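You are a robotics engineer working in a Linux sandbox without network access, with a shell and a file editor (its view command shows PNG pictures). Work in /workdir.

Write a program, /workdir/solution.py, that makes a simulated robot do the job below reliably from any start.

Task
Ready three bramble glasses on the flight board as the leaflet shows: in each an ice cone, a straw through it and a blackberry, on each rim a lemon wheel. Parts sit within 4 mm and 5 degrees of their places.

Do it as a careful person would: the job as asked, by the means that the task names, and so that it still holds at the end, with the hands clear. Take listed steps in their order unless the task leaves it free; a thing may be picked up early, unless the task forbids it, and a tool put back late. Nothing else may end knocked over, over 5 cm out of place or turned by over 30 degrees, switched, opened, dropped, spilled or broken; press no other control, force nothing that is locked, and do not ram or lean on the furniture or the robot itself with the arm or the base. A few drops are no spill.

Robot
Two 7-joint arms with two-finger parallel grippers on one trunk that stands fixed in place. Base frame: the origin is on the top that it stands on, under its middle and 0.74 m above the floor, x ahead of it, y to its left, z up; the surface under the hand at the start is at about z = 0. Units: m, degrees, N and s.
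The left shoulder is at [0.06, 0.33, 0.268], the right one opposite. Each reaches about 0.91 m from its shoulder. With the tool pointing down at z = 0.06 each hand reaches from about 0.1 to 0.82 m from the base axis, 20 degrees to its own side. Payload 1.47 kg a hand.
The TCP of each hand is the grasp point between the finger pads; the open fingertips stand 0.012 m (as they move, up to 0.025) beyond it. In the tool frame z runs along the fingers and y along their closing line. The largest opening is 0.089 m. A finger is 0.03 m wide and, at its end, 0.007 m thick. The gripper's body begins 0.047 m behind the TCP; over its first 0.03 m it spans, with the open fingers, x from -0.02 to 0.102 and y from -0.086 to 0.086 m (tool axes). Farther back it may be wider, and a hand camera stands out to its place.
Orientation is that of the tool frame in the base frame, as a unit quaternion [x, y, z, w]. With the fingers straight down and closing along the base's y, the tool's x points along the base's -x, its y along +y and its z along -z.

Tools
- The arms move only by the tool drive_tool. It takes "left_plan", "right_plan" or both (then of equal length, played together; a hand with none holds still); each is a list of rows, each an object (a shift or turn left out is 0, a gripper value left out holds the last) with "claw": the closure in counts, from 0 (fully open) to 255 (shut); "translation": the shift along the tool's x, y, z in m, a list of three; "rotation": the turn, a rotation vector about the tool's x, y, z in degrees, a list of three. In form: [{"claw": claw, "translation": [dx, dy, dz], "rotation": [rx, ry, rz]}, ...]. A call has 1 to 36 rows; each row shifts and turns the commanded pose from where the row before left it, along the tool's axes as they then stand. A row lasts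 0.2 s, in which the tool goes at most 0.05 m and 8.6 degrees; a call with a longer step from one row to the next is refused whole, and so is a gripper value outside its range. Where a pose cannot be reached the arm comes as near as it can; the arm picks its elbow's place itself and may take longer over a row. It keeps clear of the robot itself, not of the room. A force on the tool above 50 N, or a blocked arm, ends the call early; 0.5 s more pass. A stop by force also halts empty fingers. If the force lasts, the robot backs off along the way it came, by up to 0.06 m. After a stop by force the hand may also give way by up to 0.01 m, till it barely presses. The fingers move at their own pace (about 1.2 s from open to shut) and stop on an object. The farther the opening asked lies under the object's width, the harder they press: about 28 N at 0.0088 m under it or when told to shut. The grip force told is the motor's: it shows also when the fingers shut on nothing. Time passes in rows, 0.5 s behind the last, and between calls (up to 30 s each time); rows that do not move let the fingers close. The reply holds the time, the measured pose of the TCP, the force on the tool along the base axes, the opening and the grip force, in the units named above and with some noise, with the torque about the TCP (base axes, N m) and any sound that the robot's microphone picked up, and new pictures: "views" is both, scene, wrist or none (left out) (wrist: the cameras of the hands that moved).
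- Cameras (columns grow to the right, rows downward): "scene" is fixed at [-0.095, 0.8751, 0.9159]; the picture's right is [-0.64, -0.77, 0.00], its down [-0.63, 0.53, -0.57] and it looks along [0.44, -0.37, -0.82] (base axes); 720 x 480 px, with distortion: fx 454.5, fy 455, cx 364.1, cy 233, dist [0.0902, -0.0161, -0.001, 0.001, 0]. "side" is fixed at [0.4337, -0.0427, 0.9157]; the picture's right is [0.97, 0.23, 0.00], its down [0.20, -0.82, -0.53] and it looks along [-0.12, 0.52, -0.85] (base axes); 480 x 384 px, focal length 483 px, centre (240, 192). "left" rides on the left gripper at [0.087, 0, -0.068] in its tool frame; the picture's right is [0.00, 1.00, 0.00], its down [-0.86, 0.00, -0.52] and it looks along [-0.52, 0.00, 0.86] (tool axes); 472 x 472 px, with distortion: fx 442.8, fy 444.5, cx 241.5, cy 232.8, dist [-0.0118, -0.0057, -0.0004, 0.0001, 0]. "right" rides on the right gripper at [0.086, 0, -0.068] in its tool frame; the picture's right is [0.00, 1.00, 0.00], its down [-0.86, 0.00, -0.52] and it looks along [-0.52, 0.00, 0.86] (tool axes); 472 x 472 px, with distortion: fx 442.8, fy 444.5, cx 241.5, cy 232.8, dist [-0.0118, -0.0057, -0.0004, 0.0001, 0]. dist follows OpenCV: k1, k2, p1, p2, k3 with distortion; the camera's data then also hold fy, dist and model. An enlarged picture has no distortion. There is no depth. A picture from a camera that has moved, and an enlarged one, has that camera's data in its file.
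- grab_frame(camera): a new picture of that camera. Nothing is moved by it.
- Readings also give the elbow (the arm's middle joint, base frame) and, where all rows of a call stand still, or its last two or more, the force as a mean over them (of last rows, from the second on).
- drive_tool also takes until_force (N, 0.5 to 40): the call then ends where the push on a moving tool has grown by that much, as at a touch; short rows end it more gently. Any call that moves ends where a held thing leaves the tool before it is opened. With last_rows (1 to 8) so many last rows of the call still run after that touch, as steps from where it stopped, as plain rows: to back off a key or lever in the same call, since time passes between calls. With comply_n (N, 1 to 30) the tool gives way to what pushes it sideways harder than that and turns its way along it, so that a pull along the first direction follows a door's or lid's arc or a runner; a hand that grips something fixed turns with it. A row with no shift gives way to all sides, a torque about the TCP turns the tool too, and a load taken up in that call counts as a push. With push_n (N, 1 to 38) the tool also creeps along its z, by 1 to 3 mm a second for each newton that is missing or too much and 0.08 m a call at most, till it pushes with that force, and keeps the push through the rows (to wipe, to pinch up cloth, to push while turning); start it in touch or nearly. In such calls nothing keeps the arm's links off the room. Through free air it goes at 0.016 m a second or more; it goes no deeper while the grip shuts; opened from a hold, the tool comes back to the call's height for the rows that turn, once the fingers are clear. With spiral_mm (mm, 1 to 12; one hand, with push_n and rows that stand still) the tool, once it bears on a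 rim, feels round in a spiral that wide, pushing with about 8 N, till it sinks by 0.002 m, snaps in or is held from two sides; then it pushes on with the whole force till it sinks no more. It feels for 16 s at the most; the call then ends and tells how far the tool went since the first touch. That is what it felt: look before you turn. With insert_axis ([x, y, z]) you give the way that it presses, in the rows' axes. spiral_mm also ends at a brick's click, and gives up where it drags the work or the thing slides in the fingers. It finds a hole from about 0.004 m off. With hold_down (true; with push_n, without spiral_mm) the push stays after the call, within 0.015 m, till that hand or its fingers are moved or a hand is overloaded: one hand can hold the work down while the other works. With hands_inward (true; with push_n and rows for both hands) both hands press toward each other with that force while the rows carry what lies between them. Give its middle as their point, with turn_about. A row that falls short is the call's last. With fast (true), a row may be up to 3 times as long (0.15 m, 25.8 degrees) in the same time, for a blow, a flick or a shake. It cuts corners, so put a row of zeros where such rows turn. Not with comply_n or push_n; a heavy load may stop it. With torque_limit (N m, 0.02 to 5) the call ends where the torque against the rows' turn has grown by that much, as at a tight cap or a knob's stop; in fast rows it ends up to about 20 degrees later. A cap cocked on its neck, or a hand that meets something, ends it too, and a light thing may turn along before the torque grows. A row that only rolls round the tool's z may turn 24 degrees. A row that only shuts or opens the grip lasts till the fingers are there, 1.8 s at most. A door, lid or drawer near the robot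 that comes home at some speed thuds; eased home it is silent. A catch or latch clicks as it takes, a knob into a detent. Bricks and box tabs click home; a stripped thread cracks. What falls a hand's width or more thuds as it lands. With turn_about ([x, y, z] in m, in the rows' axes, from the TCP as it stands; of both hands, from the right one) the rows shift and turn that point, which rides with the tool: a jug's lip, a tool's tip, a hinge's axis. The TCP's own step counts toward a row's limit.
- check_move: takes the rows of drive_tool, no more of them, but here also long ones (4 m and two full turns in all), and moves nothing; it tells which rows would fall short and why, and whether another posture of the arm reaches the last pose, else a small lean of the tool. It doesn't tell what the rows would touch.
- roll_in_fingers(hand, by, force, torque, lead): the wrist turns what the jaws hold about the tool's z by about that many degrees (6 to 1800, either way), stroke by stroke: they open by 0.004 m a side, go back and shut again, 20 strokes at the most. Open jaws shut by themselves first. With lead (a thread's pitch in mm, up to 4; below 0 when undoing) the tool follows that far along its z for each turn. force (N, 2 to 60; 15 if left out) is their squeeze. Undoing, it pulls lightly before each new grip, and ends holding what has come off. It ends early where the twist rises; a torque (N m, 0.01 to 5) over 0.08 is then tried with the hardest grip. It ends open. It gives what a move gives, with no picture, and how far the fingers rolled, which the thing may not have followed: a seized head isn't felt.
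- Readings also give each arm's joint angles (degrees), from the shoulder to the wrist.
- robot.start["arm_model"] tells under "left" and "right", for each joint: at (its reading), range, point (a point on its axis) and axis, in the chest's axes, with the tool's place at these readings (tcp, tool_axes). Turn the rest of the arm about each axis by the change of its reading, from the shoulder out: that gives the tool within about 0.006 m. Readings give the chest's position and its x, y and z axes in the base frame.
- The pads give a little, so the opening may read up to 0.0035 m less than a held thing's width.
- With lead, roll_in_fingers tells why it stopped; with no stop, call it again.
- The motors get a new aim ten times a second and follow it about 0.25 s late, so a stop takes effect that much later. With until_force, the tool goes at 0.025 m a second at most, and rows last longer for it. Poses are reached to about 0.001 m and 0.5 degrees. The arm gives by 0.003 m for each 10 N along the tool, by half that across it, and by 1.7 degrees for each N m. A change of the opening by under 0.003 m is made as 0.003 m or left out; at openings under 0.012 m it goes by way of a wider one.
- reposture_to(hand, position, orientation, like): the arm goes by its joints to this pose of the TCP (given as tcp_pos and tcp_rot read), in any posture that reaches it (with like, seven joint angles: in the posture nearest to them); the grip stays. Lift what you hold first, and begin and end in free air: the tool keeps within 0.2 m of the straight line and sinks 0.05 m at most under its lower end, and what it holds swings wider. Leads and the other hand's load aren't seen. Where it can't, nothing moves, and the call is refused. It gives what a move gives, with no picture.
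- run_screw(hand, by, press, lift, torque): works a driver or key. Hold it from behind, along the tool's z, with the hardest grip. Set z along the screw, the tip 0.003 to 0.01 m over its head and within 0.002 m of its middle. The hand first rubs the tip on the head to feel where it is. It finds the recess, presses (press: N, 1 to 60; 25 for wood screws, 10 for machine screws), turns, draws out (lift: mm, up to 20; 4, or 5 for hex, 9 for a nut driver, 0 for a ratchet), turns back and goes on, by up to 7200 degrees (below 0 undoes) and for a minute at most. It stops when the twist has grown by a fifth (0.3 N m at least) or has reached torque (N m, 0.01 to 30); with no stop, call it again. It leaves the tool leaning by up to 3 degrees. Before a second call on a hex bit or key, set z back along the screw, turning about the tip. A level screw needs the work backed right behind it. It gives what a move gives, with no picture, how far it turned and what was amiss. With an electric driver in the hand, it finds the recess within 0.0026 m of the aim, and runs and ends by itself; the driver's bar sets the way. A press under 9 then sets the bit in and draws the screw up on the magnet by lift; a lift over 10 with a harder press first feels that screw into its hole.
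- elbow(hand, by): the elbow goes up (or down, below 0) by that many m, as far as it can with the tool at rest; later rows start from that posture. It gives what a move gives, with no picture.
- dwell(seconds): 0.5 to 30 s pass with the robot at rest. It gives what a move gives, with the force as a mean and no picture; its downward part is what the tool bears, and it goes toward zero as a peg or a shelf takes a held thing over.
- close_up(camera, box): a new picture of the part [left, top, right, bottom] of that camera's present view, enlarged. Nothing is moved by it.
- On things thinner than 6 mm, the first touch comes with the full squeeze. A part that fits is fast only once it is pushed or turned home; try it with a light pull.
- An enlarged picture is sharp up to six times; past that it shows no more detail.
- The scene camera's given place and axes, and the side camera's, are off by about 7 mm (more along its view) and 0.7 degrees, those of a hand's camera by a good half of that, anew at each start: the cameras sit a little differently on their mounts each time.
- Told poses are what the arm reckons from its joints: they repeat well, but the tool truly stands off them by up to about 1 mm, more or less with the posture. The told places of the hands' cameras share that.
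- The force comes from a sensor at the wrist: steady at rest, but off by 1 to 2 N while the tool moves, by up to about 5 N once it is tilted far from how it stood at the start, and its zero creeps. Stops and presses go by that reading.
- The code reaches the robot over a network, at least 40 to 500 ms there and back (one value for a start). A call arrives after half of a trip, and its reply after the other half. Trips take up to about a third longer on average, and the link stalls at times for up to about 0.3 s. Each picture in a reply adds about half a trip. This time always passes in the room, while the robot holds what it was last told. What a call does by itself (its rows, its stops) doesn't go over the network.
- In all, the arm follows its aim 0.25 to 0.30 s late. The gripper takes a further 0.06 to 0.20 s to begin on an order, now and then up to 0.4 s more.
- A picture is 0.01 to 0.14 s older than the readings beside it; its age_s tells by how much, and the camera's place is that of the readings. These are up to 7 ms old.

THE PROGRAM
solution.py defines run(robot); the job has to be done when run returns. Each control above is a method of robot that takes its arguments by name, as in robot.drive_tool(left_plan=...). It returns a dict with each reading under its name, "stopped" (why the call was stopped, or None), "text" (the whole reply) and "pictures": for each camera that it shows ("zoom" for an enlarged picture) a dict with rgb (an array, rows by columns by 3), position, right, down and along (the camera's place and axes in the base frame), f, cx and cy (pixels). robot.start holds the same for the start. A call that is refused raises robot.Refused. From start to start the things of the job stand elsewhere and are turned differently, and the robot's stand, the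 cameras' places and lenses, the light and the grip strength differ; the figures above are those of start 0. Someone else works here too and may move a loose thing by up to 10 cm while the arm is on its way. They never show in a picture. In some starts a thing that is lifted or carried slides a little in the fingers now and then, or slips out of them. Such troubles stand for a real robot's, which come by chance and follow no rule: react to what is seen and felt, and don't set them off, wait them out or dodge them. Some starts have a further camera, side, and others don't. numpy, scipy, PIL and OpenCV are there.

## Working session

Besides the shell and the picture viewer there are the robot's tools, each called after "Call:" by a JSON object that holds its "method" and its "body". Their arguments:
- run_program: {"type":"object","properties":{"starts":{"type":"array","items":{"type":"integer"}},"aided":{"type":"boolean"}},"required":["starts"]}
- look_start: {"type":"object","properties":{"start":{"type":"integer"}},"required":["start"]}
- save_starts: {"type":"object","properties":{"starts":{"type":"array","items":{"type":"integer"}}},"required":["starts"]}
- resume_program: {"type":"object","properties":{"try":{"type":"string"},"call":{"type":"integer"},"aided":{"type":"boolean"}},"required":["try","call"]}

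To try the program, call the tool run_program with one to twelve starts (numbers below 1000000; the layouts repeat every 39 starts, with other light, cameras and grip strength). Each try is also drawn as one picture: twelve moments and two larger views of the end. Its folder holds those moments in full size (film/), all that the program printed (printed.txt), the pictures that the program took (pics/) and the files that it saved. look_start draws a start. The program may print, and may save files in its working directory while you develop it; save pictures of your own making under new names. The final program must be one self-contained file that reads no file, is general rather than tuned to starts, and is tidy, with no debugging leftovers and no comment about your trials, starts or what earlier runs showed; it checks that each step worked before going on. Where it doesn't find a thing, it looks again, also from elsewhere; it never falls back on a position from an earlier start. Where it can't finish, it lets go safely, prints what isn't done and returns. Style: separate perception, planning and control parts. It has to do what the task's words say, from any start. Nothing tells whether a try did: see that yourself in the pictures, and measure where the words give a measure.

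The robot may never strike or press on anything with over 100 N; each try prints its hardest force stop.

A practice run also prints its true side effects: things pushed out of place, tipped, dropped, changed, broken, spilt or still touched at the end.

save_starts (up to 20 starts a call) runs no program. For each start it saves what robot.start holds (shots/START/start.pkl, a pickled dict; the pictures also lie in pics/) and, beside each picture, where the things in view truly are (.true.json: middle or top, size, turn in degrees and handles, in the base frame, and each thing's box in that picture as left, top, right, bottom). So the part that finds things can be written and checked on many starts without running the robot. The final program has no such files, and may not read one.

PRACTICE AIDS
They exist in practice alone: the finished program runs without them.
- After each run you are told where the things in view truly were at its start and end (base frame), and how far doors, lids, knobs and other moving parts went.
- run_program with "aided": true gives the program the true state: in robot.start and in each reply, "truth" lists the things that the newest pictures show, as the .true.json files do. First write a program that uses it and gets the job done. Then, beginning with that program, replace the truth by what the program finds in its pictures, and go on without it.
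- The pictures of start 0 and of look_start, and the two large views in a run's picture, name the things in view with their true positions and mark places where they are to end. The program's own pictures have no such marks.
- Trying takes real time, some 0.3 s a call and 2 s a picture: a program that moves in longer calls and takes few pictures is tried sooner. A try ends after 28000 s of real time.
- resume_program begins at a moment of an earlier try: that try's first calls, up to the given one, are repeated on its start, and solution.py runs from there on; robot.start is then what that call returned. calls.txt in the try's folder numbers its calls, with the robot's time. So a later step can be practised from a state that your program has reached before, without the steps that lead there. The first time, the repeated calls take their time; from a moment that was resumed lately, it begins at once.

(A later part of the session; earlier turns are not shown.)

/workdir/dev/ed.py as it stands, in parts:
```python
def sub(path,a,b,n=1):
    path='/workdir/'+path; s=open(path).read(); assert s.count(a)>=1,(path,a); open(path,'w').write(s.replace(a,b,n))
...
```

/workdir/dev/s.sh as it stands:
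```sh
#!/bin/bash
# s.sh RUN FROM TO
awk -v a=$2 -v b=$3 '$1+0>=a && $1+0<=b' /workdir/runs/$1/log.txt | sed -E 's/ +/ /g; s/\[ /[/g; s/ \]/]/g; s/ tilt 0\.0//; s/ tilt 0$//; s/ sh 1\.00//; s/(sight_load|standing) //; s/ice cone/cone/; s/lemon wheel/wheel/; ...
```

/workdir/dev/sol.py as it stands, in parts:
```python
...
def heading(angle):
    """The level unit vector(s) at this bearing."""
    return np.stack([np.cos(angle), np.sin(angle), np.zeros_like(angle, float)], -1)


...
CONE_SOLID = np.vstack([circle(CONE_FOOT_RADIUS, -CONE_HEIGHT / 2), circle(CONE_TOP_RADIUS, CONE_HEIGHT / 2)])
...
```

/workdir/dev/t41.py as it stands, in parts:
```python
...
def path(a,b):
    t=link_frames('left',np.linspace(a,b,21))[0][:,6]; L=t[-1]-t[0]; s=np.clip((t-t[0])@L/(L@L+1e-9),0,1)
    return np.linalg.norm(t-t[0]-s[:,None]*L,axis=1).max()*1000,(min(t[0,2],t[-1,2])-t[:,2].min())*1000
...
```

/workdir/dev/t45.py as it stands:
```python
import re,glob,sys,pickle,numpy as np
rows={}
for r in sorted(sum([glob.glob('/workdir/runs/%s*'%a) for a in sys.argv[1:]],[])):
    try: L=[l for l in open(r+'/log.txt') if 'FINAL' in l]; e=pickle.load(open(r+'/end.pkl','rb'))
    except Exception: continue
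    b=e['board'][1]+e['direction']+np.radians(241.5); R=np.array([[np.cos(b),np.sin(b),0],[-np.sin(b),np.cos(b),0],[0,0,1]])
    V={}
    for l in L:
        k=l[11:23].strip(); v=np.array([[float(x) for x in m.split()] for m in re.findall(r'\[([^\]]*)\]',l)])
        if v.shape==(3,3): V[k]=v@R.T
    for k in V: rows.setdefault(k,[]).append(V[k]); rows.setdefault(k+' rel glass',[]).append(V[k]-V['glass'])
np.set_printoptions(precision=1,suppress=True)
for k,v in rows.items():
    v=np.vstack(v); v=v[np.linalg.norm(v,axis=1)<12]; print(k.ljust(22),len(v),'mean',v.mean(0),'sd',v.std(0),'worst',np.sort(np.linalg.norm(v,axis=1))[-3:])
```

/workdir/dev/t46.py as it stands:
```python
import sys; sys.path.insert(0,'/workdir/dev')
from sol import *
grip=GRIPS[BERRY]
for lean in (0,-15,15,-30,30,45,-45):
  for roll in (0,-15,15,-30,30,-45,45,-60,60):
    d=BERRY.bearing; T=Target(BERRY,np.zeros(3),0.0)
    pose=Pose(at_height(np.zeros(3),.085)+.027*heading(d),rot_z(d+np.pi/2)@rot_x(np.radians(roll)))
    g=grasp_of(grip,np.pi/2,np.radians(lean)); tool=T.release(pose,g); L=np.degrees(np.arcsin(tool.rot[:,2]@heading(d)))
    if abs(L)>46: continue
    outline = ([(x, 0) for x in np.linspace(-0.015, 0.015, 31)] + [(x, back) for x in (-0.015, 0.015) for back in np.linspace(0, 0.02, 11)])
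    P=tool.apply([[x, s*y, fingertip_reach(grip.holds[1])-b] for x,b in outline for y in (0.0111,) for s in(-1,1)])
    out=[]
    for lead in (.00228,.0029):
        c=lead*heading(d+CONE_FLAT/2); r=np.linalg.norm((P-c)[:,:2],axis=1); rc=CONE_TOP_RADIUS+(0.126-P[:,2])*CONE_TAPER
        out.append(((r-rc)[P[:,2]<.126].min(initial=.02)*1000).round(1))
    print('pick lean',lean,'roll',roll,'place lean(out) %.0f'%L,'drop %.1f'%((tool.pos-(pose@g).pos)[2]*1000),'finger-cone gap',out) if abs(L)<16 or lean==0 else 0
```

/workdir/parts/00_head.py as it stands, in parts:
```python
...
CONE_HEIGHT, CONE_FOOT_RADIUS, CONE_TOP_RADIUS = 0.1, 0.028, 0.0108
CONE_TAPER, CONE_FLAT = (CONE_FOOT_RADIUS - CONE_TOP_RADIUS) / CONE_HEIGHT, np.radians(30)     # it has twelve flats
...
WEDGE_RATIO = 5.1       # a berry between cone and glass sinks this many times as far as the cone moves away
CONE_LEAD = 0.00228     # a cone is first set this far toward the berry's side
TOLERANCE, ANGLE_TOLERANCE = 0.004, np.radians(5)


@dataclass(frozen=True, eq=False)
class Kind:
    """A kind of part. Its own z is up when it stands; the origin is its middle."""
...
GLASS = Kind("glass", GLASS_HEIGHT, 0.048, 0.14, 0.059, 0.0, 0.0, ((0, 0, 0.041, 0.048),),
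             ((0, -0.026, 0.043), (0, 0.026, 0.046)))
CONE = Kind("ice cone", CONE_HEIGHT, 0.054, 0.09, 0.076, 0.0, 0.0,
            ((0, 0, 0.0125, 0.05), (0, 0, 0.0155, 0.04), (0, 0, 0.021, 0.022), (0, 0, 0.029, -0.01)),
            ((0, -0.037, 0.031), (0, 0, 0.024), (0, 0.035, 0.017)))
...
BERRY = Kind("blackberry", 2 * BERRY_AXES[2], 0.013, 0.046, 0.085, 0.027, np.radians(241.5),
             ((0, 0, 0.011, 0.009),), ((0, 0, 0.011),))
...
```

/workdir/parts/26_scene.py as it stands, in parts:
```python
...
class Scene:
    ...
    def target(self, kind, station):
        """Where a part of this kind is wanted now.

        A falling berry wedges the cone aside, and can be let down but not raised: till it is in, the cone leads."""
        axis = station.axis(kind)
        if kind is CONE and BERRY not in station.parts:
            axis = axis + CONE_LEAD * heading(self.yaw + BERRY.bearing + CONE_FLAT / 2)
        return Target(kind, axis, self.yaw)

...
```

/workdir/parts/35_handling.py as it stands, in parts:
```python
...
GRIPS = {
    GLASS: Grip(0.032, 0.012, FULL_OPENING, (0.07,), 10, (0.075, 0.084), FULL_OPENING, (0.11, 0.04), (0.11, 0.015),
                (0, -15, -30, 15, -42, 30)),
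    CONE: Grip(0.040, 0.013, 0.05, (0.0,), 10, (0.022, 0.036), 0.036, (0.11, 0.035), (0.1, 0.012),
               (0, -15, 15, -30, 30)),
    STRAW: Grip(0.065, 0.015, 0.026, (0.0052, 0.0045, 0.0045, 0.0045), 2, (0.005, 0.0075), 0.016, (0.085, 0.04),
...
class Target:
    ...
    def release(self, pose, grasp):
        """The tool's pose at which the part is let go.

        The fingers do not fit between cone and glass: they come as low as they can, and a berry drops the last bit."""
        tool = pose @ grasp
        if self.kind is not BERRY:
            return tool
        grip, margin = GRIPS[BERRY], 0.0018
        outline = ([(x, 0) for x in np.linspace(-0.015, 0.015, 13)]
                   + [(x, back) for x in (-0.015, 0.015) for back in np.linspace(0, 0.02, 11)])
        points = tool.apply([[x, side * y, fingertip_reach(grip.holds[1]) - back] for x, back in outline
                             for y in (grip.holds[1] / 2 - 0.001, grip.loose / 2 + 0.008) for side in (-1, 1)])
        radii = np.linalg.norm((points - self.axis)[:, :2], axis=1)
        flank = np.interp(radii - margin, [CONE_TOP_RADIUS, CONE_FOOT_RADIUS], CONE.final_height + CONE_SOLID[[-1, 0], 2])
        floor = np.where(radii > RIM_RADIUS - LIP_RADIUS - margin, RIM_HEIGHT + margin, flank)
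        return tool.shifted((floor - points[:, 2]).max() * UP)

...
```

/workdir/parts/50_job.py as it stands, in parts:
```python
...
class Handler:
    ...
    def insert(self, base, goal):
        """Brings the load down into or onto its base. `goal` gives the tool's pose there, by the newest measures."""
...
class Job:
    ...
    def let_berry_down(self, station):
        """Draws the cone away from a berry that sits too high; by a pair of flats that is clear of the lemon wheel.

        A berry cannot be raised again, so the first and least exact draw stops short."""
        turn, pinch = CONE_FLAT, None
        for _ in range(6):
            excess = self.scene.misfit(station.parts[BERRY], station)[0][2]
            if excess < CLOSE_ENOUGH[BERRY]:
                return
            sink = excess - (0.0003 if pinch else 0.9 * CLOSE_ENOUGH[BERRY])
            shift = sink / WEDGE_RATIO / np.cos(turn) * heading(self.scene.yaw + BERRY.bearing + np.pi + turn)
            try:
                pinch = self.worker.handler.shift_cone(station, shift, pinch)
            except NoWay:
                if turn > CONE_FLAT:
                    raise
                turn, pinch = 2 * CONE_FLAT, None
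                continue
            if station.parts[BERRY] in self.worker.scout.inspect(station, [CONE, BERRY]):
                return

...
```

```bash
cd /workdir && python3 - <<'P'
import sys; sys.path.insert(0,'dev')
from ed import *
sub('parts/00_head.py','CONE_LEAD = 0.00228     # a cone is first set this far toward the berry\'s side\n',
 'CONE_LEAD = 0.0029      # a cone is first set this far toward the berry\'s side\nGLASS_LAG = 0.0008      # the straw stays behind when that cone is drawn back; the glass makes up for half of it\n')
sub('parts/26_scene.py','''            axis = axis + CONE_LEAD * heading(self.yaw + BERRY.bearing + CONE_FLAT / 2)
''','''            axis = axis + cone_lead(self.yaw)
        elif kind is GLASS:
            axis = axis - GLASS_LAG * heading(self.yaw + BERRY.bearing)
''')
sub('parts/35_handling.py','''@dataclass
class Target:''','''def cone_lead(yaw):
    return CONE_LEAD * heading(yaw + BERRY.bearing + CONE_FLAT / 2)


@dataclass
class Target:''')
sub('parts/35_handling.py','''        grip, margin = GRIPS[BERRY], 0.0018
''','''        grip, margin, cone_margin = GRIPS[BERRY], 0.0018, 0.0005
''')
sub('parts/35_handling.py','''        radii = np.linalg.norm((points - self.axis)[:, :2], axis=1)
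        flank = np.interp(radii - margin, [CONE_TOP_RADIUS, CONE_FOOT_RADIUS], CONE.final_height + CONE_SOLID[[-1, 0], 2])
''','''        radii, cone_radii = (np.linalg.norm((points - axis)[:, :2], axis=1)
                             for axis in (self.axis, self.axis + cone_lead(self.yaw)))
        flank = np.interp(cone_radii - cone_margin, [CONE_TOP_RADIUS, CONE_FOOT_RADIUS],
                          CONE.final_height + CONE_SOLID[[-1, 0], 2])
''')
sub('parts/50_job.py','sink = excess - (0.0003 if pinch else','sink = excess - (0.0007 if pinch else')
P
python3 dev/build.py dev/debug.py && python3 dev/t46.py | sed 's/np.float64//g'
```

```text
pick lean 0 roll 0 place lean(out) 0 drop 32.9 finger-cone gap [(1.5), (1.0)]
pick lean 0 roll -15 place lean(out) 15 drop 31.1 finger-cone gap [(1.5), (1.0)]
pick lean 0 roll 15 place lean(out) -15 drop 31.5 finger-cone gap [(1.6), (1.1)]
pick lean 0 roll -30 place lean(out) 30 drop 38.6 finger-cone gap [(1.5), (1.1)]
pick lean 0 roll 30 place lean(out) -30 drop 34.7 finger-cone gap [(3.2), (2.7)]
pick lean 0 roll -45 place lean(out) 45 drop 43.1 finger-cone gap [(1.6), (1.2)]
pick lean 0 roll 45 place lean(out) -45 drop 37.2 finger-cone gap [(8.0), (7.4)]
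pick lean -15 roll 0 place lean(out) -15 drop 40.0 finger-cone gap [(1.6), (1.2)]
pick lean -15 roll -15 place lean(out) 0 drop 45.0 finger-cone gap [(20.0), (20.0)]
pick lean -15 roll -30 place lean(out) 15 drop 45.0 finger-cone gap [(1.5), (1.0)]
pick lean 15 roll 0 place lean(out) 15 drop 26.7 finger-cone gap [(3.2), (2.7)]
pick lean 15 roll 15 place lean(out) -0 drop 27.8 finger-cone gap [(3.3), (2.7)]
pick lean 15 roll 30 place lean(out) -15 drop 32.5 finger-cone gap [(4.1), (3.6)]
pick lean -30 roll -15 place lean(out) -15 drop 39.8 finger-cone gap [(1.0), (0.6)]
pick lean -30 roll -30 place lean(out) -0 drop 45.0 finger-cone gap [(20.0), (20.0)]
pick lean -30 roll -45 place lean(out) 15 drop 50.5 finger-cone gap [(20.0), (20.0)]
pick lean 30 roll 15 place lean(out) 15 drop 26.5 finger-cone gap [(5.7), (5.1)]
pick lean 30 roll 30 place lean(out) 0 drop 27.8 finger-cone gap [(6.1), (5.5)]
pick lean 30 roll 45 place lean(out) -15 drop 33.3 finger-cone gap [(6.8), (6.2)]
pick lean 45 roll 30 place lean(out) 15 drop 27.0 finger-cone gap [(8.2), (7.7)]
pick lean 45 roll 45 place lean(out) 0 drop 27.8 finger-cone gap [(8.6), (8.0)]
pick lean 45 roll 60 place lean(out) -15 drop 34.1 finger-cone gap [(9.2), (8.6)]
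pick lean -45 roll -30 place lean(out) -15 drop 39.7 finger-cone gap [(0.7), (0.3)]
pick lean -45 roll -45 place lean(out) -0 drop 45.0 finger-cone gap [(20.0), (20.0)]
pick lean -45 roll -60 place lean(out) 15 drop 51.3 finger-cone gap [(20.0), (20.0)]
```

Call:
{"method": "run_program", "body": {"starts": [24,25,27,28,29,30], "aided": true}}

```text
start 24: the program ran to its end; ended at 1726 s after 1275 calls; force stops 0; side effects: none; picture: runs/068_start24/film.png
truly, at the start (base frame, m): flight board middle [0.289, 0.171, 0.009], turned 75.0 degrees; serving glass middle [0.42, 0.501, 0.048], turned 172.0 degrees; ice cone middle [0.293, -0.117, 0.054], turned -93.0 degrees; purple straw middle [0.242, -0.238, 0.088], turned -90.0 degrees; garnish blackberry middle [0.46, 0.075, 0.013], turned -7.0 degrees; lemon wheel middle [0.467, 0.253, 0.032], turned 21.0 degrees; serving glass middle [0.48, 0.376, 0.048], turned 76.0 degrees; ice cone middle [0.383, -0.122, 0.054], turned -23.0 degrees; purple straw middle [0.287, -0.238, 0.088], turned -90.0 degrees; garnish blackberry middle [0.463, 0.029, 0.013], turned 2.0 degrees; lemon wheel middle [0.483, 0.211, 0.032], turned 21.0 degrees; serving glass middle [0.159, 0.458, 0.048], turned -85.0 degrees; ice cone middle [0.473, -0.127, 0.054], turned 47.0 degrees; purple straw middle [0.332, -0.238, 0.088], turned -90.0 degrees; garnish blackberry middle [0.465, -0.017, 0.013], turned 11.0 degrees; lemon wheel middle [0.499, 0.169, 0.032], turned 21.0 degrees
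truly, at the end (base frame, m): flight board middle [0.289, 0.171, 0.009], turned 75.0 degrees; serving glass middle [0.262, 0.066, 0.059], turned 135.0 degrees; ice cone middle [0.316, 0.278, 0.076], turned -56.0 degrees; purple straw middle [0.263, 0.065, 0.106], turned -87.0 degrees; lemon wheel middle [0.303, 0.316, 0.105], turned -70.0 degrees; serving glass middle [0.316, 0.279, 0.059], turned 64.0 degrees; ice cone middle [0.289, 0.172, 0.076], turned 2.0 degrees; purple straw middle [0.29, 0.171, 0.106], turned -105.0 degrees; garnish blackberry middle [0.309, 0.155, 0.087], turned 47.0 degrees; lemon wheel middle [0.275, 0.209, 0.105], turned 110.0 degrees; serving glass middle [0.288, 0.172, 0.059], turned 170.0 degrees; ice cone middle [0.262, 0.066, 0.076], turned 64.0 degrees; purple straw middle [0.317, 0.277, 0.106], turned -46.0 degrees; garnish blackberry middle [0.282, 0.048, 0.084], turned 55.0 degrees; lemon wheel middle [0.248, 0.102, 0.105], turned -69.0 degrees; purple pourer middle [0.255, -0.577, 0.049], turned 145.0 degrees
All three glasses are ready.

start 25: the program ran to its end; ended at 1635 s after 1210 calls; force stops 0; side effects: none; picture: runs/068_start25/film.png
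truly, at the start (base frame, m): flight board middle [0.306, 0.219, 0.009], turned -84.0 degrees; serving glass middle [0.182, 0.484, 0.048], turned 32.0 degrees; ice cone middle [0.24, -0.032, 0.054], turned -86.0 degrees; purple straw middle [0.21, -0.153, 0.088], turned -79.0 degrees; garnish blackberry middle [0.458, 0.2, 0.013], turned -11.0 degrees; lemon wheel middle [0.437, 0.361, 0.032], turned -4.0 degrees; serving glass middle [0.376, 0.455, 0.048], turned 86.0 degrees; ice cone middle [0.33, -0.026, 0.054], turned -16.0 degrees; purple straw middle [0.255, -0.144, 0.088], turned -79.0 degrees; garnish blackberry middle [0.457, 0.154, 0.013], turned -2.0 degrees; lemon wheel middle [0.434, 0.316, 0.032], turned -4.0 degrees; serving glass middle [0.387, 0.614, 0.048], turned 140.0 degrees; ice cone middle [0.42, -0.02, 0.054], turned 54.0 degrees; purple straw middle [0.299, -0.136, 0.088], turned -79.0 degrees; garnish blackberry middle [0.457, 0.108, 0.013], turned 7.0 degrees; lemon wheel middle [0.431, 0.271, 0.032], turned -4.0 degrees
truly, at the end (base frame, m): flight board middle [0.306, 0.219, 0.009], turned -84.0 degrees; serving glass middle [0.306, 0.221, 0.059], turned 11.0 degrees; ice cone middle [0.307, 0.221, 0.076], turned -37.0 degrees; purple straw middle [0.319, 0.111, 0.106], turned -38.0 degrees; garnish blackberry middle [0.318, 0.318, 0.086], turned 65.0 degrees; lemon wheel middle [0.293, 0.142, 0.105], turned -49.0 degrees; serving glass middle [0.293, 0.328, 0.059], turned 91.0 degrees; ice cone middle [0.294, 0.329, 0.076], turned 22.0 degrees; purple straw middle [0.308, 0.221, 0.106], turned -46.0 degrees; garnish blackberry middle [0.331, 0.21, 0.087], turned -113.0 degrees; lemon wheel middle [0.268, 0.358, 0.105], turned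 -49.0 degrees; serving glass middle [0.318, 0.112, 0.059], turned 101.0 degrees; ice cone middle [0.318, 0.112, 0.076], turned 52.0 degrees; purple straw middle [0.295, 0.329, 0.106], turned -29.0 degrees; garnish blackberry middle [0.343, 0.103, 0.085], turned -113.0 degrees; lemon wheel middle [0.281, 0.25, 0.105], turned -50.0 degrees
All three glasses are ready.

start 27: the program ran to its end; ended at 1867 s after 1292 calls; force stops 0; side effects: none; picture: runs/068_start27/film.png
truly, at the start (base frame, m): flight board middle [0.247, 0.543, 0.009], turned -122.0 degrees; serving glass middle [0.133, 0.793, 0.048], turned 9.0 degrees; ice cone middle [0.255, 0.286, 0.054], turned -89.0 degrees; purple straw middle [0.299, 0.143, 0.088], turned -98.0 degrees; garnish blackberry middle [0.464, 0.509, 0.013], turned -10.0 degrees; lemon wheel middle [0.475, 0.682, 0.032], turned 0.0 degrees; serving glass middle [0.411, 0.786, 0.048], turned 95.0 degrees; ice cone middle [0.345, 0.288, 0.054], turned -19.0 degrees; purple straw middle [0.344, 0.136, 0.088], turned -98.0 degrees; garnish blackberry middle [0.463, 0.463, 0.013], turned -1.0 degrees; lemon wheel middle [0.475, 0.637, 0.032], turned 0.0 degrees; serving glass middle [0.232, 0.943, 0.048], turned -45.0 degrees; ice cone middle [0.435, 0.29, 0.054], turned 51.0 degrees; purple straw middle [0.388, 0.13, 0.088], turned -98.0 degrees; garnish blackberry middle [0.463, 0.417, 0.013], turned 8.0 degrees; lemon wheel middle [0.475, 0.592, 0.032], turned 0.0 degrees
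truly, at the end (base frame, m): flight board middle [0.247, 0.543, 0.009], turned -122.0 degrees; serving glass middle [0.188, 0.451, 0.059], turned -65.0 degrees; ice cone middle [0.188, 0.45, 0.076], turned -14.0 degrees; purple straw middle [0.189, 0.449, 0.106], turned -70.0 degrees; garnish blackberry middle [0.26, 0.521, 0.085], turned 32.0 degrees; lemon wheel middle [0.3, 0.676, 0.105], turned -87.0 degrees; serving glass middle [0.247, 0.544, 0.059], turned 48.0 degrees; ice cone middle [0.248, 0.544, 0.076], turned 45.0 degrees; purple straw middle [0.248, 0.543, 0.106], turned -39.0 degrees; garnish blackberry middle [0.201, 0.428, 0.087], turned 32.0 degrees; lemon wheel middle [0.245, 0.583, 0.105], turned -87.0 degrees; serving glass middle [0.303, 0.637, 0.059], turned -62.0 degrees; ice cone middle [0.304, 0.637, 0.076], turned 103.0 degrees; purple straw middle [0.305, 0.636, 0.106], turned -32.0 degrees; garnish blackberry middle [0.316, 0.614, 0.086], turned 28.0 degrees; lemon wheel middle [0.186, 0.489, 0.105], turned -87.0 degrees
All three glasses are ready.

start 28: the program ran to its end; ended at 1875 s after 1332 calls; force stops 0; side effects: none; picture: runs/068_start28/film.png
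truly, at the start (base frame, m): flight board middle [0.218, 0.03, 0.009], turned 124.0 degrees; serving glass middle [0.2, 0.274, 0.048], turned -93.0 degrees; ice cone middle [0.26, -0.221, 0.054], turned -94.0 degrees; purple straw middle [0.311, -0.356, 0.088], turned -83.0 degrees; garnish blackberry middle [0.43, -0.031, 0.013], turned -10.0 degrees; lemon wheel middle [0.46, 0.156, 0.032], turned 4.0 degrees; serving glass middle [0.411, 0.305, 0.048], turned -44.0 degrees; ice cone middle [0.35, -0.227, 0.054], turned -24.0 degrees; purple straw middle [0.356, -0.35, 0.088], turned -83.0 degrees; garnish blackberry middle [0.43, -0.077, 0.013], turned -1.0 degrees; lemon wheel middle [0.464, 0.112, 0.032], turned 4.0 degrees; serving glass middle [0.358, 0.432, 0.048], turned -99.0 degrees; ice cone middle [0.44, -0.232, 0.054], turned 46.0 degrees; purple straw middle [0.401, -0.345, 0.088], turned -83.0 degrees; garnish blackberry middle [0.43, -0.123, 0.013], turned 8.0 degrees; lemon wheel middle [0.467, 0.067, 0.032], turned 4.0 degrees
truly, at the end (base frame, m): flight board middle [0.218, 0.03, 0.009], turned 124.0 degrees; serving glass middle [0.157, 0.121, 0.059], turned -117.0 degrees; ice cone middle [0.157, 0.121, 0.076], turned -39.0 degrees; purple straw middle [0.156, 0.12, 0.106], turned 64.0 degrees; garnish blackberry middle [0.131, 0.118, 0.085], turned -83.0 degrees; lemon wheel middle [0.193, 0.106, 0.105], turned -22.0 degrees; serving glass middle [0.219, 0.029, 0.059], turned -64.0 degrees; ice cone middle [0.218, 0.03, 0.076], turned 22.0 degrees; purple straw middle [0.217, 0.029, 0.106], turned -22.0 degrees; garnish blackberry middle [0.192, 0.026, 0.084], turned -76.0 degrees; lemon wheel middle [0.314, -0.077, 0.105], turned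 -22.0 degrees; serving glass middle [0.278, -0.062, 0.059], turned -125.0 degrees; ice cone middle [0.277, -0.062, 0.076], turned 50.0 degrees; purple straw middle [0.276, -0.062, 0.106], turned -42.0 degrees; garnish blackberry middle [0.251, -0.065, 0.087], turned -90.0 degrees; lemon wheel middle [0.255, 0.015, 0.105], turned -22.0 degrees
All three glasses are ready.

start 29: the program ran to its end; ended at 1446 s after 1217 calls; force stops 0; side effects: none; picture: runs/068_start29/film.png
truly, at the start (base frame, m): flight board middle [0.237, 0.017, 0.009], turned -9.0 degrees; serving glass middle [0.206, 0.297, 0.048], turned -179.0 degrees; ice cone middle [0.281, -0.22, 0.054], turned -90.0 degrees; purple straw middle [0.272, -0.326, 0.088], turned -103.0 degrees; garnish blackberry middle [0.464, -0.008, 0.013], turned -8.0 degrees; lemon wheel middle [0.483, 0.157, 0.032], turned -9.0 degrees; serving glass middle [0.352, 0.244, 0.048], turned -7.0 degrees; ice cone middle [0.371, -0.22, 0.054], turned -20.0 degrees; purple straw middle [0.316, -0.336, 0.088], turned -103.0 degrees; garnish blackberry middle [0.466, -0.054, 0.013], turned 1.0 degrees; lemon wheel middle [0.476, 0.113, 0.032], turned -9.0 degrees; serving glass middle [0.483, 0.365, 0.048], turned -2.0 degrees; ice cone middle [0.461, -0.219, 0.054], turned 50.0 degrees; purple straw middle [0.36, -0.345, 0.088], turned -103.0 degrees; garnish blackberry middle [0.467, -0.1, 0.013], turned 10.0 degrees; lemon wheel middle [0.469, 0.068, 0.032], turned -9.0 degrees
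truly, at the end (base frame, m): flight board middle [0.237, 0.017, 0.009], turned -9.0 degrees; serving glass middle [0.128, 0.034, 0.059], turned -158.0 degrees; ice cone middle [0.128, 0.034, 0.076], turned -53.0 degrees; purple straw middle [0.128, 0.035, 0.106], turned 6.0 degrees; garnish blackberry middle [0.145, 0.054, 0.085], turned 145.0 degrees; lemon wheel middle [0.309, -0.02, 0.105], turned 26.0 degrees; serving glass middle [0.236, 0.016, 0.059], turned -45.0 degrees; ice cone middle [0.237, 0.017, 0.076], turned 8.0 degrees; purple straw middle [0.238, 0.017, 0.106], turned -24.0 degrees; garnish blackberry middle [0.253, 0.037, 0.087], turned -34.0 degrees; lemon wheel middle [0.2, -0.001, 0.105], turned -154.0 degrees; serving glass middle [0.344, -0.002, 0.059], turned -72.0 degrees; ice cone middle [0.344, -0.002, 0.076], turned 68.0 degrees; purple straw middle [0.345, -0.001, 0.106], turned -172.0 degrees; garnish blackberry middle [0.36, 0.019, 0.084], turned -38.0 degrees; lemon wheel middle [0.093, 0.017, 0.105], turned 25.0 degrees
All three glasses are ready.

start 30: the program ran to its end; ended at 1680 s after 1290 calls; force stops 0; side effects: none; picture: runs/068_start30/film.png
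truly, at the start (base frame, m): flight board middle [0.35, 0.037, 0.009], turned -92.0 degrees; serving glass middle [0.213, 0.047, 0.048], turned 89.0 degrees; ice cone middle [0.291, -0.208, 0.054], turned -95.0 degrees; purple straw middle [0.367, -0.376, 0.088], turned -73.0 degrees; garnish blackberry middle [0.483, 0.006, 0.013], turned -5.0 degrees; lemon wheel middle [0.496, 0.198, 0.032], turned 1.0 degrees; serving glass middle [0.433, 0.388, 0.048], turned -162.0 degrees; ice cone middle [0.381, -0.217, 0.054], turned -25.0 degrees; purple straw middle [0.41, -0.363, 0.088], turned -73.0 degrees; garnish blackberry middle [0.487, -0.04, 0.013], turned 4.0 degrees; lemon wheel middle [0.497, 0.153, 0.032], turned 1.0 degrees; serving glass middle [0.295, 0.329, 0.048], turned -154.0 degrees; ice cone middle [0.47, -0.225, 0.054], turned 45.0 degrees; purple straw middle [0.454, -0.35, 0.088], turned -73.0 degrees; garnish blackberry middle [0.491, -0.086, 0.013], turned 13.0 degrees; lemon wheel middle [0.497, 0.108, 0.032], turned 1.0 degrees
truly, at the end (base frame, m): flight board middle [0.351, 0.037, 0.009], turned -92.0 degrees; serving glass middle [0.355, 0.146, 0.059], turned 118.0 degrees; ice cone middle [0.355, 0.147, 0.076], turned -44.0 degrees; purple straw middle [0.367, -0.376, 0.088], turned -73.0 degrees; garnish blackberry middle [0.332, 0.159, 0.085], turned 62.0 degrees; lemon wheel middle [0.37, -0.107, 0.105], turned -57.0 degrees; serving glass middle [0.348, -0.074, 0.059], turned 121.0 degrees; ice cone middle [0.351, 0.039, 0.076], turned 15.0 degrees; purple straw middle [0.41, -0.363, 0.088], turned -73.0 degrees; garnish blackberry middle [0.328, 0.051, 0.085], turned 62.0 degrees; lemon wheel middle [0.376, 0.113, 0.105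], turned -57.0 degrees; serving glass middle [0.351, 0.037, 0.059], turned 119.0 degrees; ice cone middle [0.347, -0.074, 0.076], turned 16.0 degrees; purple straw middle [0.454, -0.35, 0.088], turned -73.0 degrees; garnish blackberry middle [0.325, -0.061, 0.086], turned 64.0 degrees; lemon wheel middle [0.372, 0.004, 0.105], turned -57.0 degrees
Not done: the straw of seat 1 is missing; the straw of seat 2 is missing; the straw of seat 3 is missing.
```

```bash
cd /workdir && sed -i 's/if mis>1 and .berry. not in l or mis>2 or/if mis>3 and "review" not in cur or/' dev/l.sh && dev/l.sh 068 | cut -c1-420; python3 dev/t44.py 068; python3 dev/t45.py 068
```

```text
## 068_start24
679 blackberry 1: redo[0. -1.3 0.4] 0 blackberry [0.3 0. -0.5] 15
end t=1726 cpu 80
FINAL blackberry [2 2 -1] 36/9 [0 3 2] 18/1 [-1 1 -1] 23/6
## 068_start25
73 glass 1: redo[0.2 -0.2 -0.2] 0
end t=1634 cpu 83
FINAL blackberry [1 4 0] 18/-0 [0 1 2] 18/-0 [-1 0 1] 20/-2
## 068_start27
133 glass 0: <151 DROPPED drive_tool stopped in row 5 (left hand): the held t > <151 bring Dropped a part has slipped out of the fingers> <163 TRUE glass ['[188 451 59] 0', '[411 786 48] 0', '[232 943 48] 0', '[410 786 48] 0']>
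203 glass 1: <213 bring the left hand does not reach its aim> redo[-0.4 0.1 -0.4] 0
446 ice cone 1: <498 DROPPED drive_tool stopped in row 5 (left hand): the held t > <498 bring Dropped a part has slipped out of the fingers> <504 TRUE ice cone ['[190 448 76] 0', '[249 542 76] 0', '[435 290 54] 0', '[436 289 54] 0', '[437 287 54] 0']>
end t=1867 cpu 84
FINAL lemon wheel [-1 0 0] 3/1 [0 0 0] 3/1 [-4 0 0] 3/1
FINAL blackberry [-1 2 2] 19/3 [0 2 0] 20/3 [-3 1 1] 18/-1
## 068_start28
215 glass -1: redo[-0.9 -1.1 1.5] 0
474 ice cone -1: <527 DROPPED drive_tool stopped in row 5 (left hand): the held t > <527 bring Dropped a part has slipped out of the fingers> <533 TRUE ice cone ['[156 121 76] 0', '[215 26 76] 0', '[440 -232 54] 0', '[440 -241 54] 0']>
end t=1874 cpu 105
FINAL straw [0 -1 0] 0 [-1 -1 0] 0 [-4 -1 0] 0
## 068_start29
end t=1446 cpu 87
## 068_start30
541 straw 1: <573 EXAMINED False [399.2 -381.4 58.7] tilt 44 lying> <573 EXAMINED False [439.4 -384. 50.] tilt 48 lying> <575 EXAMINED False [410.8 -357.2 112.1] tilt 12> <584 EXAMINED False [379.6 -372.9 66.5] tilt 38 lying> <586 EXAMINED False [371.2 -375.6 85.9] tilt 38 lying> <588 EXAMINED False [358.8 -379.7 111.8] tilt 37 lying> <590 EXAMINED False [351.7 -381.9 92.5] tilt 21> ...12 more
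643 straw 0: <675 EXAMINED False [395.2 -386.6 55.5] tilt 48 lying> <677 EXAMINED False [411. -356.4 113.3] tilt 11> <677 EXAMINED False [447.3 -365.6 70.9] tilt 41 lying> <686 EXAMINED False [374.8 -374.7 77.9] tilt 38 lying> <688 EXAMINED False [382.8 -372.1 61.7] tilt 39 lying> <690 EXAMINED False [365.7 -377.7 106.8] tilt 35 lying> <692 EXAMINED False [352.9 -381.9 89.9] tilt 21> ...10 more
744 straw -1: <777 EXAMINED False [399.2 -382.2 56.5] tilt 44 lying> <779 EXAMINED False [410.5 -357.7 109.3] tilt 12> <788 EXAMINED False [379.4 -373.3 66.3] tilt 38 lying> <790 EXAMINED False [371.1 -375.9 85.9] tilt 38 lying> <792 EXAMINED False [360.1 -379.4 106.2] tilt 36 lying> <792 EXAMINED False [363.9 -378.3 122.1] tilt 44 lying> <794 EXAMINED False [339.5 -385.8 111.6] tilt 24> ...9 more
1275 review: <1290 UNDONE ['the straw of seat 1 is missing', 'the straw of seat>
end t=1680 cpu 169
FINAL straw [99 -497 -18] 0 [103 -387 -18] 0 [63 -290 -18] 0
068_24  1 pre  0.3 -0.2 lean  15 roll 15 F  0.8 | c  2.9  0.3 b t 0.2 z 9.5 | c  1.7 -0.3 b t 0.2 z 3.3 | c  1.7 -0.5 b t 0.1 z 2.5 | c  0.9 -0.9 b t 0.2 z-0.5
068_24  0 pre -0.2 -0.4 lean  15 roll 15 F  0.8 | c  2.6  0.3 b t 1.1 z 7.9 | c  1.3 -0.5 b t 1.1 z 1.8
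068_24 -1 pre  0.1 -0.1 lean  16 roll 15 F  0.9 | c  2.6  0.7 b t 0.7 z 8.9 | c  0.6  0.2 b t 1.1 z-1.4
068_25  1 pre -0.3  0.5 lean  16 roll 15 F  0.6 | c  1.6  1.0 b t-1.1 z 5.7 | c  1.0  0.8 b t-0.6 z 3.2 | c  0.5  0.5 b t-0.7 z 0.7
068_25  0 pre -0.5  0.2 lean  15 roll 14 F  0.4 | c  1.8  1.1 b t 0.3 z 6.2 | c  1.2  0.7 b t 0.0 z 3.1 | c  0.9  0.5 b t-0.1 z 1.3
068_25 -1 pre -0.1  0.2 lean  15 roll 15 F  0.8 | c  1.9  0.4 b t 1.1 z 5.6 | c  0.6  0.5 b t 1.0 z-0.8
068_27 -1 pre  0.2 -0.1 lean -45 roll 15 F  0.5 | c  2.9  0.6 b t-0.6 z11.0 | c  1.3 -0.1 b t-0.0 z 3.8 | c  0.7 -0.4 b t 0.1 z 1.5
068_27  0 pre -0.4  0.0 lean  14 roll 15 F  0.8 | c  0.3  0.9 b t-0.2 z-0.4
068_27  1 pre  0.5  0.6 lean  15 roll 15 F  1.0 | c  2.8  1.4 b t-1.9 z11.5 | c  0.6  0.6 b t-0.6 z 2.9 | c  0.5  0.4 b t-0.7 z 0.7
068_28  1 pre -0.3 -0.1 lean -14 roll 15 F  0.9 | c  1.4  0.8 b t 0.2 z 2.8 | c  1.3  0.9 b t 0.3 z 3.1 | c  0.6  0.4 b t 0.0 z 0.1
068_28  0 pre  0.3 -0.2 lean -15 roll 15 F  1.4 | c  3.1  0.5 b t 1.2 z11.7 | c  0.5 -0.5 b t 0.9 z-1.4
068_28 -1 pre  0.4 -0.0 lean -15 roll 15 F  1.1 | c  2.8  0.8 b t-0.2 z11.8 | c  1.0 -0.3 b t 0.1 z 1.8
068_29  1 pre -0.5 -0.0 lean  15 roll 30 F  1.0 | c  1.8  0.9 b t-0.7 z 8.0 | c  0.7  0.1 b t-0.8 z 0.3
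068_29  0 pre -0.2 -0.8 lean  15 roll 15 F  0.7 | c  2.0  0.3 b t-0.5 z 6.9 | c  0.8 -0.2 b t-0.3 z 1.7
068_29 -1 pre  0.2 -0.3 lean  15 roll 15 F  0.5 | c  2.4  0.5 b t 0.7 z10.2 | c  1.0 -0.1 b t 0.7 z 2.3 | c  0.1 -0.5 b t 0.5 z-1.2
068_30  1 pre  0.0  0.0 lean  15 roll  0 F  1.1 | c  2.1  0.2 b t 0.3 z 9.3 | c  0.2 -0.8 b t-0.2 z-0.7
068_30  0 pre  0.0  0.0 lean  15 roll  0 F  0.6 | c  2.8 -0.1 b t-0.7 z10.3 | c  0.6 -1.3 b t-0.6 z-0.8
068_30 -1 pre  0.0  0.0 lean  15 roll  0 F  0.8 | c  1.9  1.3 b t-0.2 z 6.0 | c  1.2  1.1 b t-0.0 z 3.0 | c  0.7  0.8 b t-0.1 z 0.2
glass                  18 mean [-0.9  0.4  0. ] sd [1.2 0.9 0. ] worst [2.2 2.8 2.8]
glass rel glass        18 mean [0. 0. 0.] sd [0. 0. 0.] worst [0. 0. 0.]
ice cone               18 mean [-0.3  0.4  0. ] sd [1.1 1.  0. ] worst [2.2 2.2 2.8]
ice cone rel glass     18 mean [ 0.6 -0.   0. ] sd [0.5 0.8 0. ] worst [1.4 2.  2.2]
straw                  15 mean [0.7 0.7 0. ] sd [1.2 0.8 0. ] worst [2.2 2.8 4.1]
straw rel glass        15 mean [1.7 0.2 0. ] sd [0.7 0.7 0. ] worst [2.2 2.2 2.8]
lemon wheel            18 mean [-0.5 -0.   0. ] sd [1.2 1.2 0. ] worst [2.2 3.2 4. ]
lemon wheel rel glass  18 mean [ 0.4 -0.5  0. ] sd [0.6 0.7 0. ] worst [1.4 1.4 2.2]
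blackberry             18 mean [-1.1  0.7  0.5] sd [1.1 1.4 1.1] worst [3.3 3.6 4.1]
blackberry rel glass   18 mean [-0.2  0.3  0.5] sd [0.7 0.9 1.1] worst [2.2 2.2 3. ]
```

```bash
cd /workdir && dev/s.sh 068_start25 1 260 130 | grep -v OFFP | grep -E "==|inspect|MISFIT|insert|mount|fine|ORI"; grep FINAL runs/068_start25/log.txt
```

```text
 73 room 0.70 0.66 -0.21 mount [4.1 0.2 -3.3 -1.3 -6.4 2.5]
 73 == glass 1 t=131
 95 v37 insert flight board q 0.41 sh 0.43 moved [-1.2 -0. 0.] ERR [-0.7 0.7 0.] tilt 0 yaw 0
 109 v40 inspect flight board q 0.40 sh 0.73 moved [0.9 -0. 0.] ERR [0.2 0.6 0.] tilt 0 yaw -0
 109 v40 inspect freely glass q 0.66 moved [-1.8 -0. 0.4] ERR [-0.4 0.4 0.4]
 109 MISFIT glass [-1.8 -0. 0.4] 0 
 125 fine 0.12 [0.1 -0.4 0.4]
 132 v42 inspect flight board q 0.38 sh 0.72 moved [-0.1 0.5 0.] ERR [0.1 1.1 0.] tilt 0 yaw 0
 132 v42 inspect freely glass q 0.65 moved [3. -0.1 -0.8] ERR [-0.1 0.7 -0.4]
 132 MISFIT glass [1.1 -0.1 -0.4] 0 
 149 fine 0.05 [-0.1 -0.2 0.6]
 156 v44 inspect flight board q 0.41 sh 0.55 moved [0.4 -0.8 0.] ERR [0.5 0.3 0.] tilt 0 yaw 0
 156 v44 inspect freely glass q 0.68 moved [-1.3 -0.5 0.3] ERR [0.6 0.4 -0.1]
 156 MISFIT glass [-0.1 -0.6 -0.1] 0 
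 160 v46 inspect flight board q 0.43 sh 0.54 moved [0. -0.1 0.] ERR [0.6 0.2 0.] tilt 0 yaw 0
 160 v46 inspect freely glass q 0.66 moved [0.3 0.4 -0.1] ERR [0.6 0.7 -0.2]
 160 MISFIT glass [0.2 -0.2 -0.2] 0 
 160 == glass 0 t=249
 183 v51 insert flight board q 0.34 sh 0.40 moved [-0. 0.7 0.] ERR [0.5 0.9 0.] tilt 0 yaw 0
 197 v54 inspect flight board q 0.45 sh 0.41 moved [-0.1 0.7 0.] ERR [0.4 1.6 0.] tilt 0 yaw 0
 197 v54 inspect freely glass q 0.64 moved [0.6 0.2 -0.] ERR [0.3 0.1 -0.]
 197 MISFIT glass [0.6 0.2 -0.] 0 
 201 v56 inspect flight board q 0.46 sh 0.41 moved [0.1 -0.6 0.] ERR [0.5 1. 0.] tilt 0 yaw 0
 201 v56 inspect freely glass q 0.63 moved [-0.1 0.2 0.3] ERR [0.4 -0.3 0.2]
 201 MISFIT glass [0.6 0.4 0.2] 0 
 201 == glass -1 t=297
 225 v61 insert flight board q 0.25 sh 0.31 moved [0. 0.7 0.] ERR [0.5 1.7 0.] tilt 0 yaw 0
 239 v64 inspect flight board q 0.41 sh 0.34 moved [0.1 -0.1 0.] ERR [0.6 1.6 0.] tilt 0 yaw 0
 239 v64 inspect freely glass q 0.67 moved [0.2 0.2 0.8] ERR [-0. -0.3 0.8]
 239 MISFIT glass [0.2 0.2 0.8] 0 
 243 v66 inspect flight board q 0.41 sh 0.33 moved [0.2 0.1 0.] ERR [0.8 1.7 0.] tilt 0 yaw 0
 243 v66 inspect freely glass q 0.65 moved [0.5 -0. -0.9] ERR [0.5 -0.2 -0.1]
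 243 MISFIT glass [0.7 0.2 -0.1] 0 
 243 == cone 1 t=347
1210 FINAL glass        [0 2 0] 0 [0 2 0] 0 [-2  0  0] 0
1210 FINAL ice cone     [0 2 0] 0 [1 2 0] 0 [0 1 0] 0
1210 FINAL straw        [2 1 0] 0 [2 2 0] 0 [0 1 0] 0
1210 FINAL lemon wheel  [1 2 0] 3/1 [1 1 0] 3/-0 [-1 -1  0] 3/1
1210 FINAL blackberry   [1 4 0] 18/-0 [0 1 2] 18/-0 [-1  0  1] 20/-2
```

```bash
cd /workdir && dev/s.sh 068_start30 1 75 150 | grep -v OFFP | grep -E "room|stock|straw"; cat parts/24_find.py
```

```text
 43 stock glass [[214.0, 46.0, 48.0], [296.0, 329.0, 48.0], [435.0, 387.0, 48.0]]
 52 stock cone [[381.0, -218.0, 54.0], [471.0, -227.0, 54.0], [291.0, -209.0, 54.0]]
# ======================================================================================
# Perception: the camera's errors, the room and the parts
# ======================================================================================

def learn_wood(camera, views):
    """Sets the camera's idea of the wood to the commonest tint on the table before the robot."""
    grid = Grid((0.1, -0.3), (0.48, 0.48), 0.005)
    for reach in (0.3, 0.15, 0.1):
        tints = np.concatenate([np.stack([grid.warp(view, view.masked(tint), 0).ravel() for tint in view.tints()], 1)
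                                for view in views])
        near = tints[np.linalg.norm(tints, axis=1) < reach]
        if len(near) > 200:
            camera.wood = camera.wood + np.median(near, 0)
    for view in views:
        view.channels.clear()


def calibrate(camera, views, landmarks, hiding):
    """Sets the camera's mount so that its pictures agree on parts that stand at known heights; corrects those too.

    `hiding` gives the parts that may stand before a landmark."""
    def moved(part, change):
        return Pose(part.pos + [*change[:2], 0], rot_z(change[2]) @ part.pose.rot)

    def residuals(x):
        out = [x[:3] / 0.005, x[3:6] / 0.008, x[6:] / 0.05]
        for part, found, change in zip(landmarks, matches, x[6:].reshape(-1, 3)):
            pose = moved(part, change)
            out += [((trace.view.project(pose.apply(trace.points), x[:6]) - pixels) * trace.normals).sum(1) * np.sqrt(trust)
                    for trace, pixels, trust in found]
        return np.concatenate(out)

    for spread in (0.006, 0.003, 0.002):
        fits = [[fit_standing(part, [view.among(hiding(part))], spread) for view in views] for part in landmarks]
        matches = [[match for fit in row if fit.confirms(part.kind) and fit.shown > 0.4 for match in fit.matches]
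                   for part, row in zip(landmarks, fits)]
        solved = least_squares(residuals, np.r_[camera.mount, np.zeros(3 * len(landmarks))], loss="soft_l1", x_scale=0.003)
        camera.mount = solved.x[:6]
        for part, change in zip(landmarks, solved.x[6:].reshape(-1, 3)):
            part.pose = moved(part, change)


class Room:
    """The free space over the table, as far as it was seen: between the side wall, the easels and the back wall."""
    EASEL_SLOPE, EASEL_TOP, CLUTTER_TOP, HOLDER_TOP = 0.57, 0.3, 0.19, 0.03
    PLAN = Grid((0.1, -1.0), (0.85, 1.3), 0.005)
    XS, YS = (low + 0.005 * np.arange(count) for low, count in zip(PLAN.low, PLAN.shape))

    def __init__(self):
        self.wall_y = 0.48
        self.back_x = 0.66
        self.free_x = np.full(len(self.YS), 0.47)   # for each y, how far ahead the table is free
        self.clutter_y = 2.0                        # to the right of this, unknown things may stand
        self.bare = np.zeros(self.PLAN.shape)       # for each cell, how far round it the table is bare

    def measure(self, views):
        """Widens the free space to where the bare wood ends; small things that stand on the wood do not end it."""
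        plans = np.array([self.PLAN.warp(view, view.channel("wood"), 0) for view in views])
        bare = ndimage.binary_opening(np.nan_to_num(plans).max(0) > 0.5, np.ones((3, 3)))
        self.wall_y = self.YS[bare[self.XS < 0.45].mean(0) > 0.3].max(initial=self.wall_y)
        self.back_x = self.XS[bare.sum(1) > 10].max(initial=self.back_x + 0.02) - 0.02
        ahead = self.XS > 0.4
        blocked = cv2.morphologyEx(np.uint8(~bare), cv2.MORPH_OPEN, np.ones((25, 25), np.uint8))[ahead]
        seen = np.isfinite(plans).any(0)[ahead]
        ends = blocked.argmax(0)
        known = seen[ends, np.arange(len(ends))] & blocked.any(0)
        self.free_x = np.where(known, self.XS[ahead][ends], np.maximum(self.XS[ahead][ends], self.free_x))
        self.free_x[self.YS > self.wall_y - 0.02] = self.back_x
        wood = np.nansum(plans, 0) / (np.isfinite(plans).sum(0) + 0.01)
        self.bare = self.PLAN.cell * ndimage.distance_transform_edt(ndimage.median_filter(wood, 7) > 0.62)

    def clearings(self):
        """Places with bare table all round."""
        places = self.PLAN.places(np.argwhere(self.bare[::4, ::4] > 0.045) * 4)
        return places[self.admits(places.T, -0.05) & (places[:, 1] > self.clutter_y)]

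    def admits(self, point, leeway=0.0):
        """Whether a part could stand here."""
        return (point[0] < np.interp(point[1], self.YS, self.free_x) + leeway) & (point[1] < self.wall_y)

    def gap(self, centres, radii):
        """The least gap (n) between balls (n, k, 3) and the room. Only thin parts may come down to the table."""
        x, y, z = centres[..., 0], centres[..., 1], centres[..., 2]
        row, column = (np.clip(np.round((value - cells[0]) / self.PLAN.cell).astype(int), 0, len(cells) - 1)
                       for value, cells in ((x, self.XS), (y, self.YS)))
        free_x = ndimage.minimum_filter1d(self.free_x, 13)[column]
        easel = np.maximum((free_x + self.EASEL_SLOPE * z - x) / np.hypot(1, self.EASEL_SLOPE), z - self.EASEL_TOP)
        clutter = np.maximum(y - self.clutter_y, z - self.CLUTTER_TOP)
        floor = z - np.where(radii < 0.02, -0.03, np.where(self.bare[row, column] > radii, 0.003, self.HOLDER_TOP))
        gap = np.min([self.wall_y - y, self.back_x - x, easel, clutter, floor], 0)
        return (gap - radii).min(-1)


def find_standing(kind, views, grid, room):
    """The standing parts of one kind that the views show on the grid, the likeliest first.

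    Stock is laid out in rows, so a part with a neighbour at the holder's pitch is likelier than one without."""
    found = []
    for score, place in search(kind, views, grid, kind.stock_height, 0.002):
        showing = [view for view in views if view.shows(place + kind.height / 2 * UP)]
        yaws = np.arange(0, np.pi, 0.4) if kind in (WHEEL, BERRY) else [0.0]
        fit = max((fit_standing(Part(kind, standing(place, yaw)), showing, 0.003) for yaw in yaws),
                  key=lambda fit: fit.quality)
        if room.admits(place) and fit.quality > 0.6 * LEAST_QUALITY[kind]:
            found.append((np.sqrt(score) * fit.quality ** 2, Part(kind, fit.pose)))

    def merit(entry):
        in_row = any(abs(level_distance(entry[1].pos, other.pos) - kind.pitch) < 0.003 and worth > entry[0] / 3
                     for worth, other in found)
        return entry[0] * (1 + 2 * in_row)

    parts = []
    for _, part in sorted(found, key=merit, reverse=True):
        if all(level_distance(part.pos, other.pos) > APART[kind] for other in parts):
            parts.append(part)
    return parts


def on_bare_table(part, views):
    """Whether there is wood all round the part's foot, and no tray."""
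    ring = at_height(part.pos, 0) + circle(np.abs(SOLIDS[part.kind][:, 0]).max() + 0.004, 0, 24)
    wood = np.concatenate([sample(view.channel("wood"), view.project(ring))[~view.among([part]).hides(ring)] for view in views])
    return np.mean(wood > 0.5) > 0.7 * np.mean(np.isfinite(wood))


def find_loose(kind, views, grid, room):
    """The standing parts of one kind that the views confirm, in their holders or on the bare table."""
    parts = []
    for part in find_standing(kind, views, grid, room) if views else []:
        if kind in (CONE, BERRY) and on_bare_table(part, views):
            part.pose = standing(at_height(part.pos, kind.height / 2), part.pose.yaw)
        fit = fit_standing(part, views, 0.001)
        if fit.confirms(kind):
            parts.append(Part(kind, fit.pose))
    return parts


def plain_in_all(part, views):
    """Whether there are two views or more, and each of them alone shows the part."""
    return len(views) > 1 and all(fit_standing(part, [view], 0.0003).confirms(part.kind) for view in views)


def flat_of(turns, widths, lean):
    """The turn at which the jaws would lie on two flats of a cone, from its widths between them at other turns.

    Leaning fingers touch it a little to the side of their closing line."""
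    trials, aside = np.linspace(-0.5, 0.5, 61) * CONE_FLAT, np.arctan(CONE_TAPER * np.tan(lean))
    shape = sum(np.cos(CONE_FLAT / 2 - np.abs(wrap(turns - trials[:, None] + s, CONE_FLAT))) for s in (aside, -aside)) / 2
    return trials[(widths - np.mean(widths) * shape).std(1).argmin()]
```

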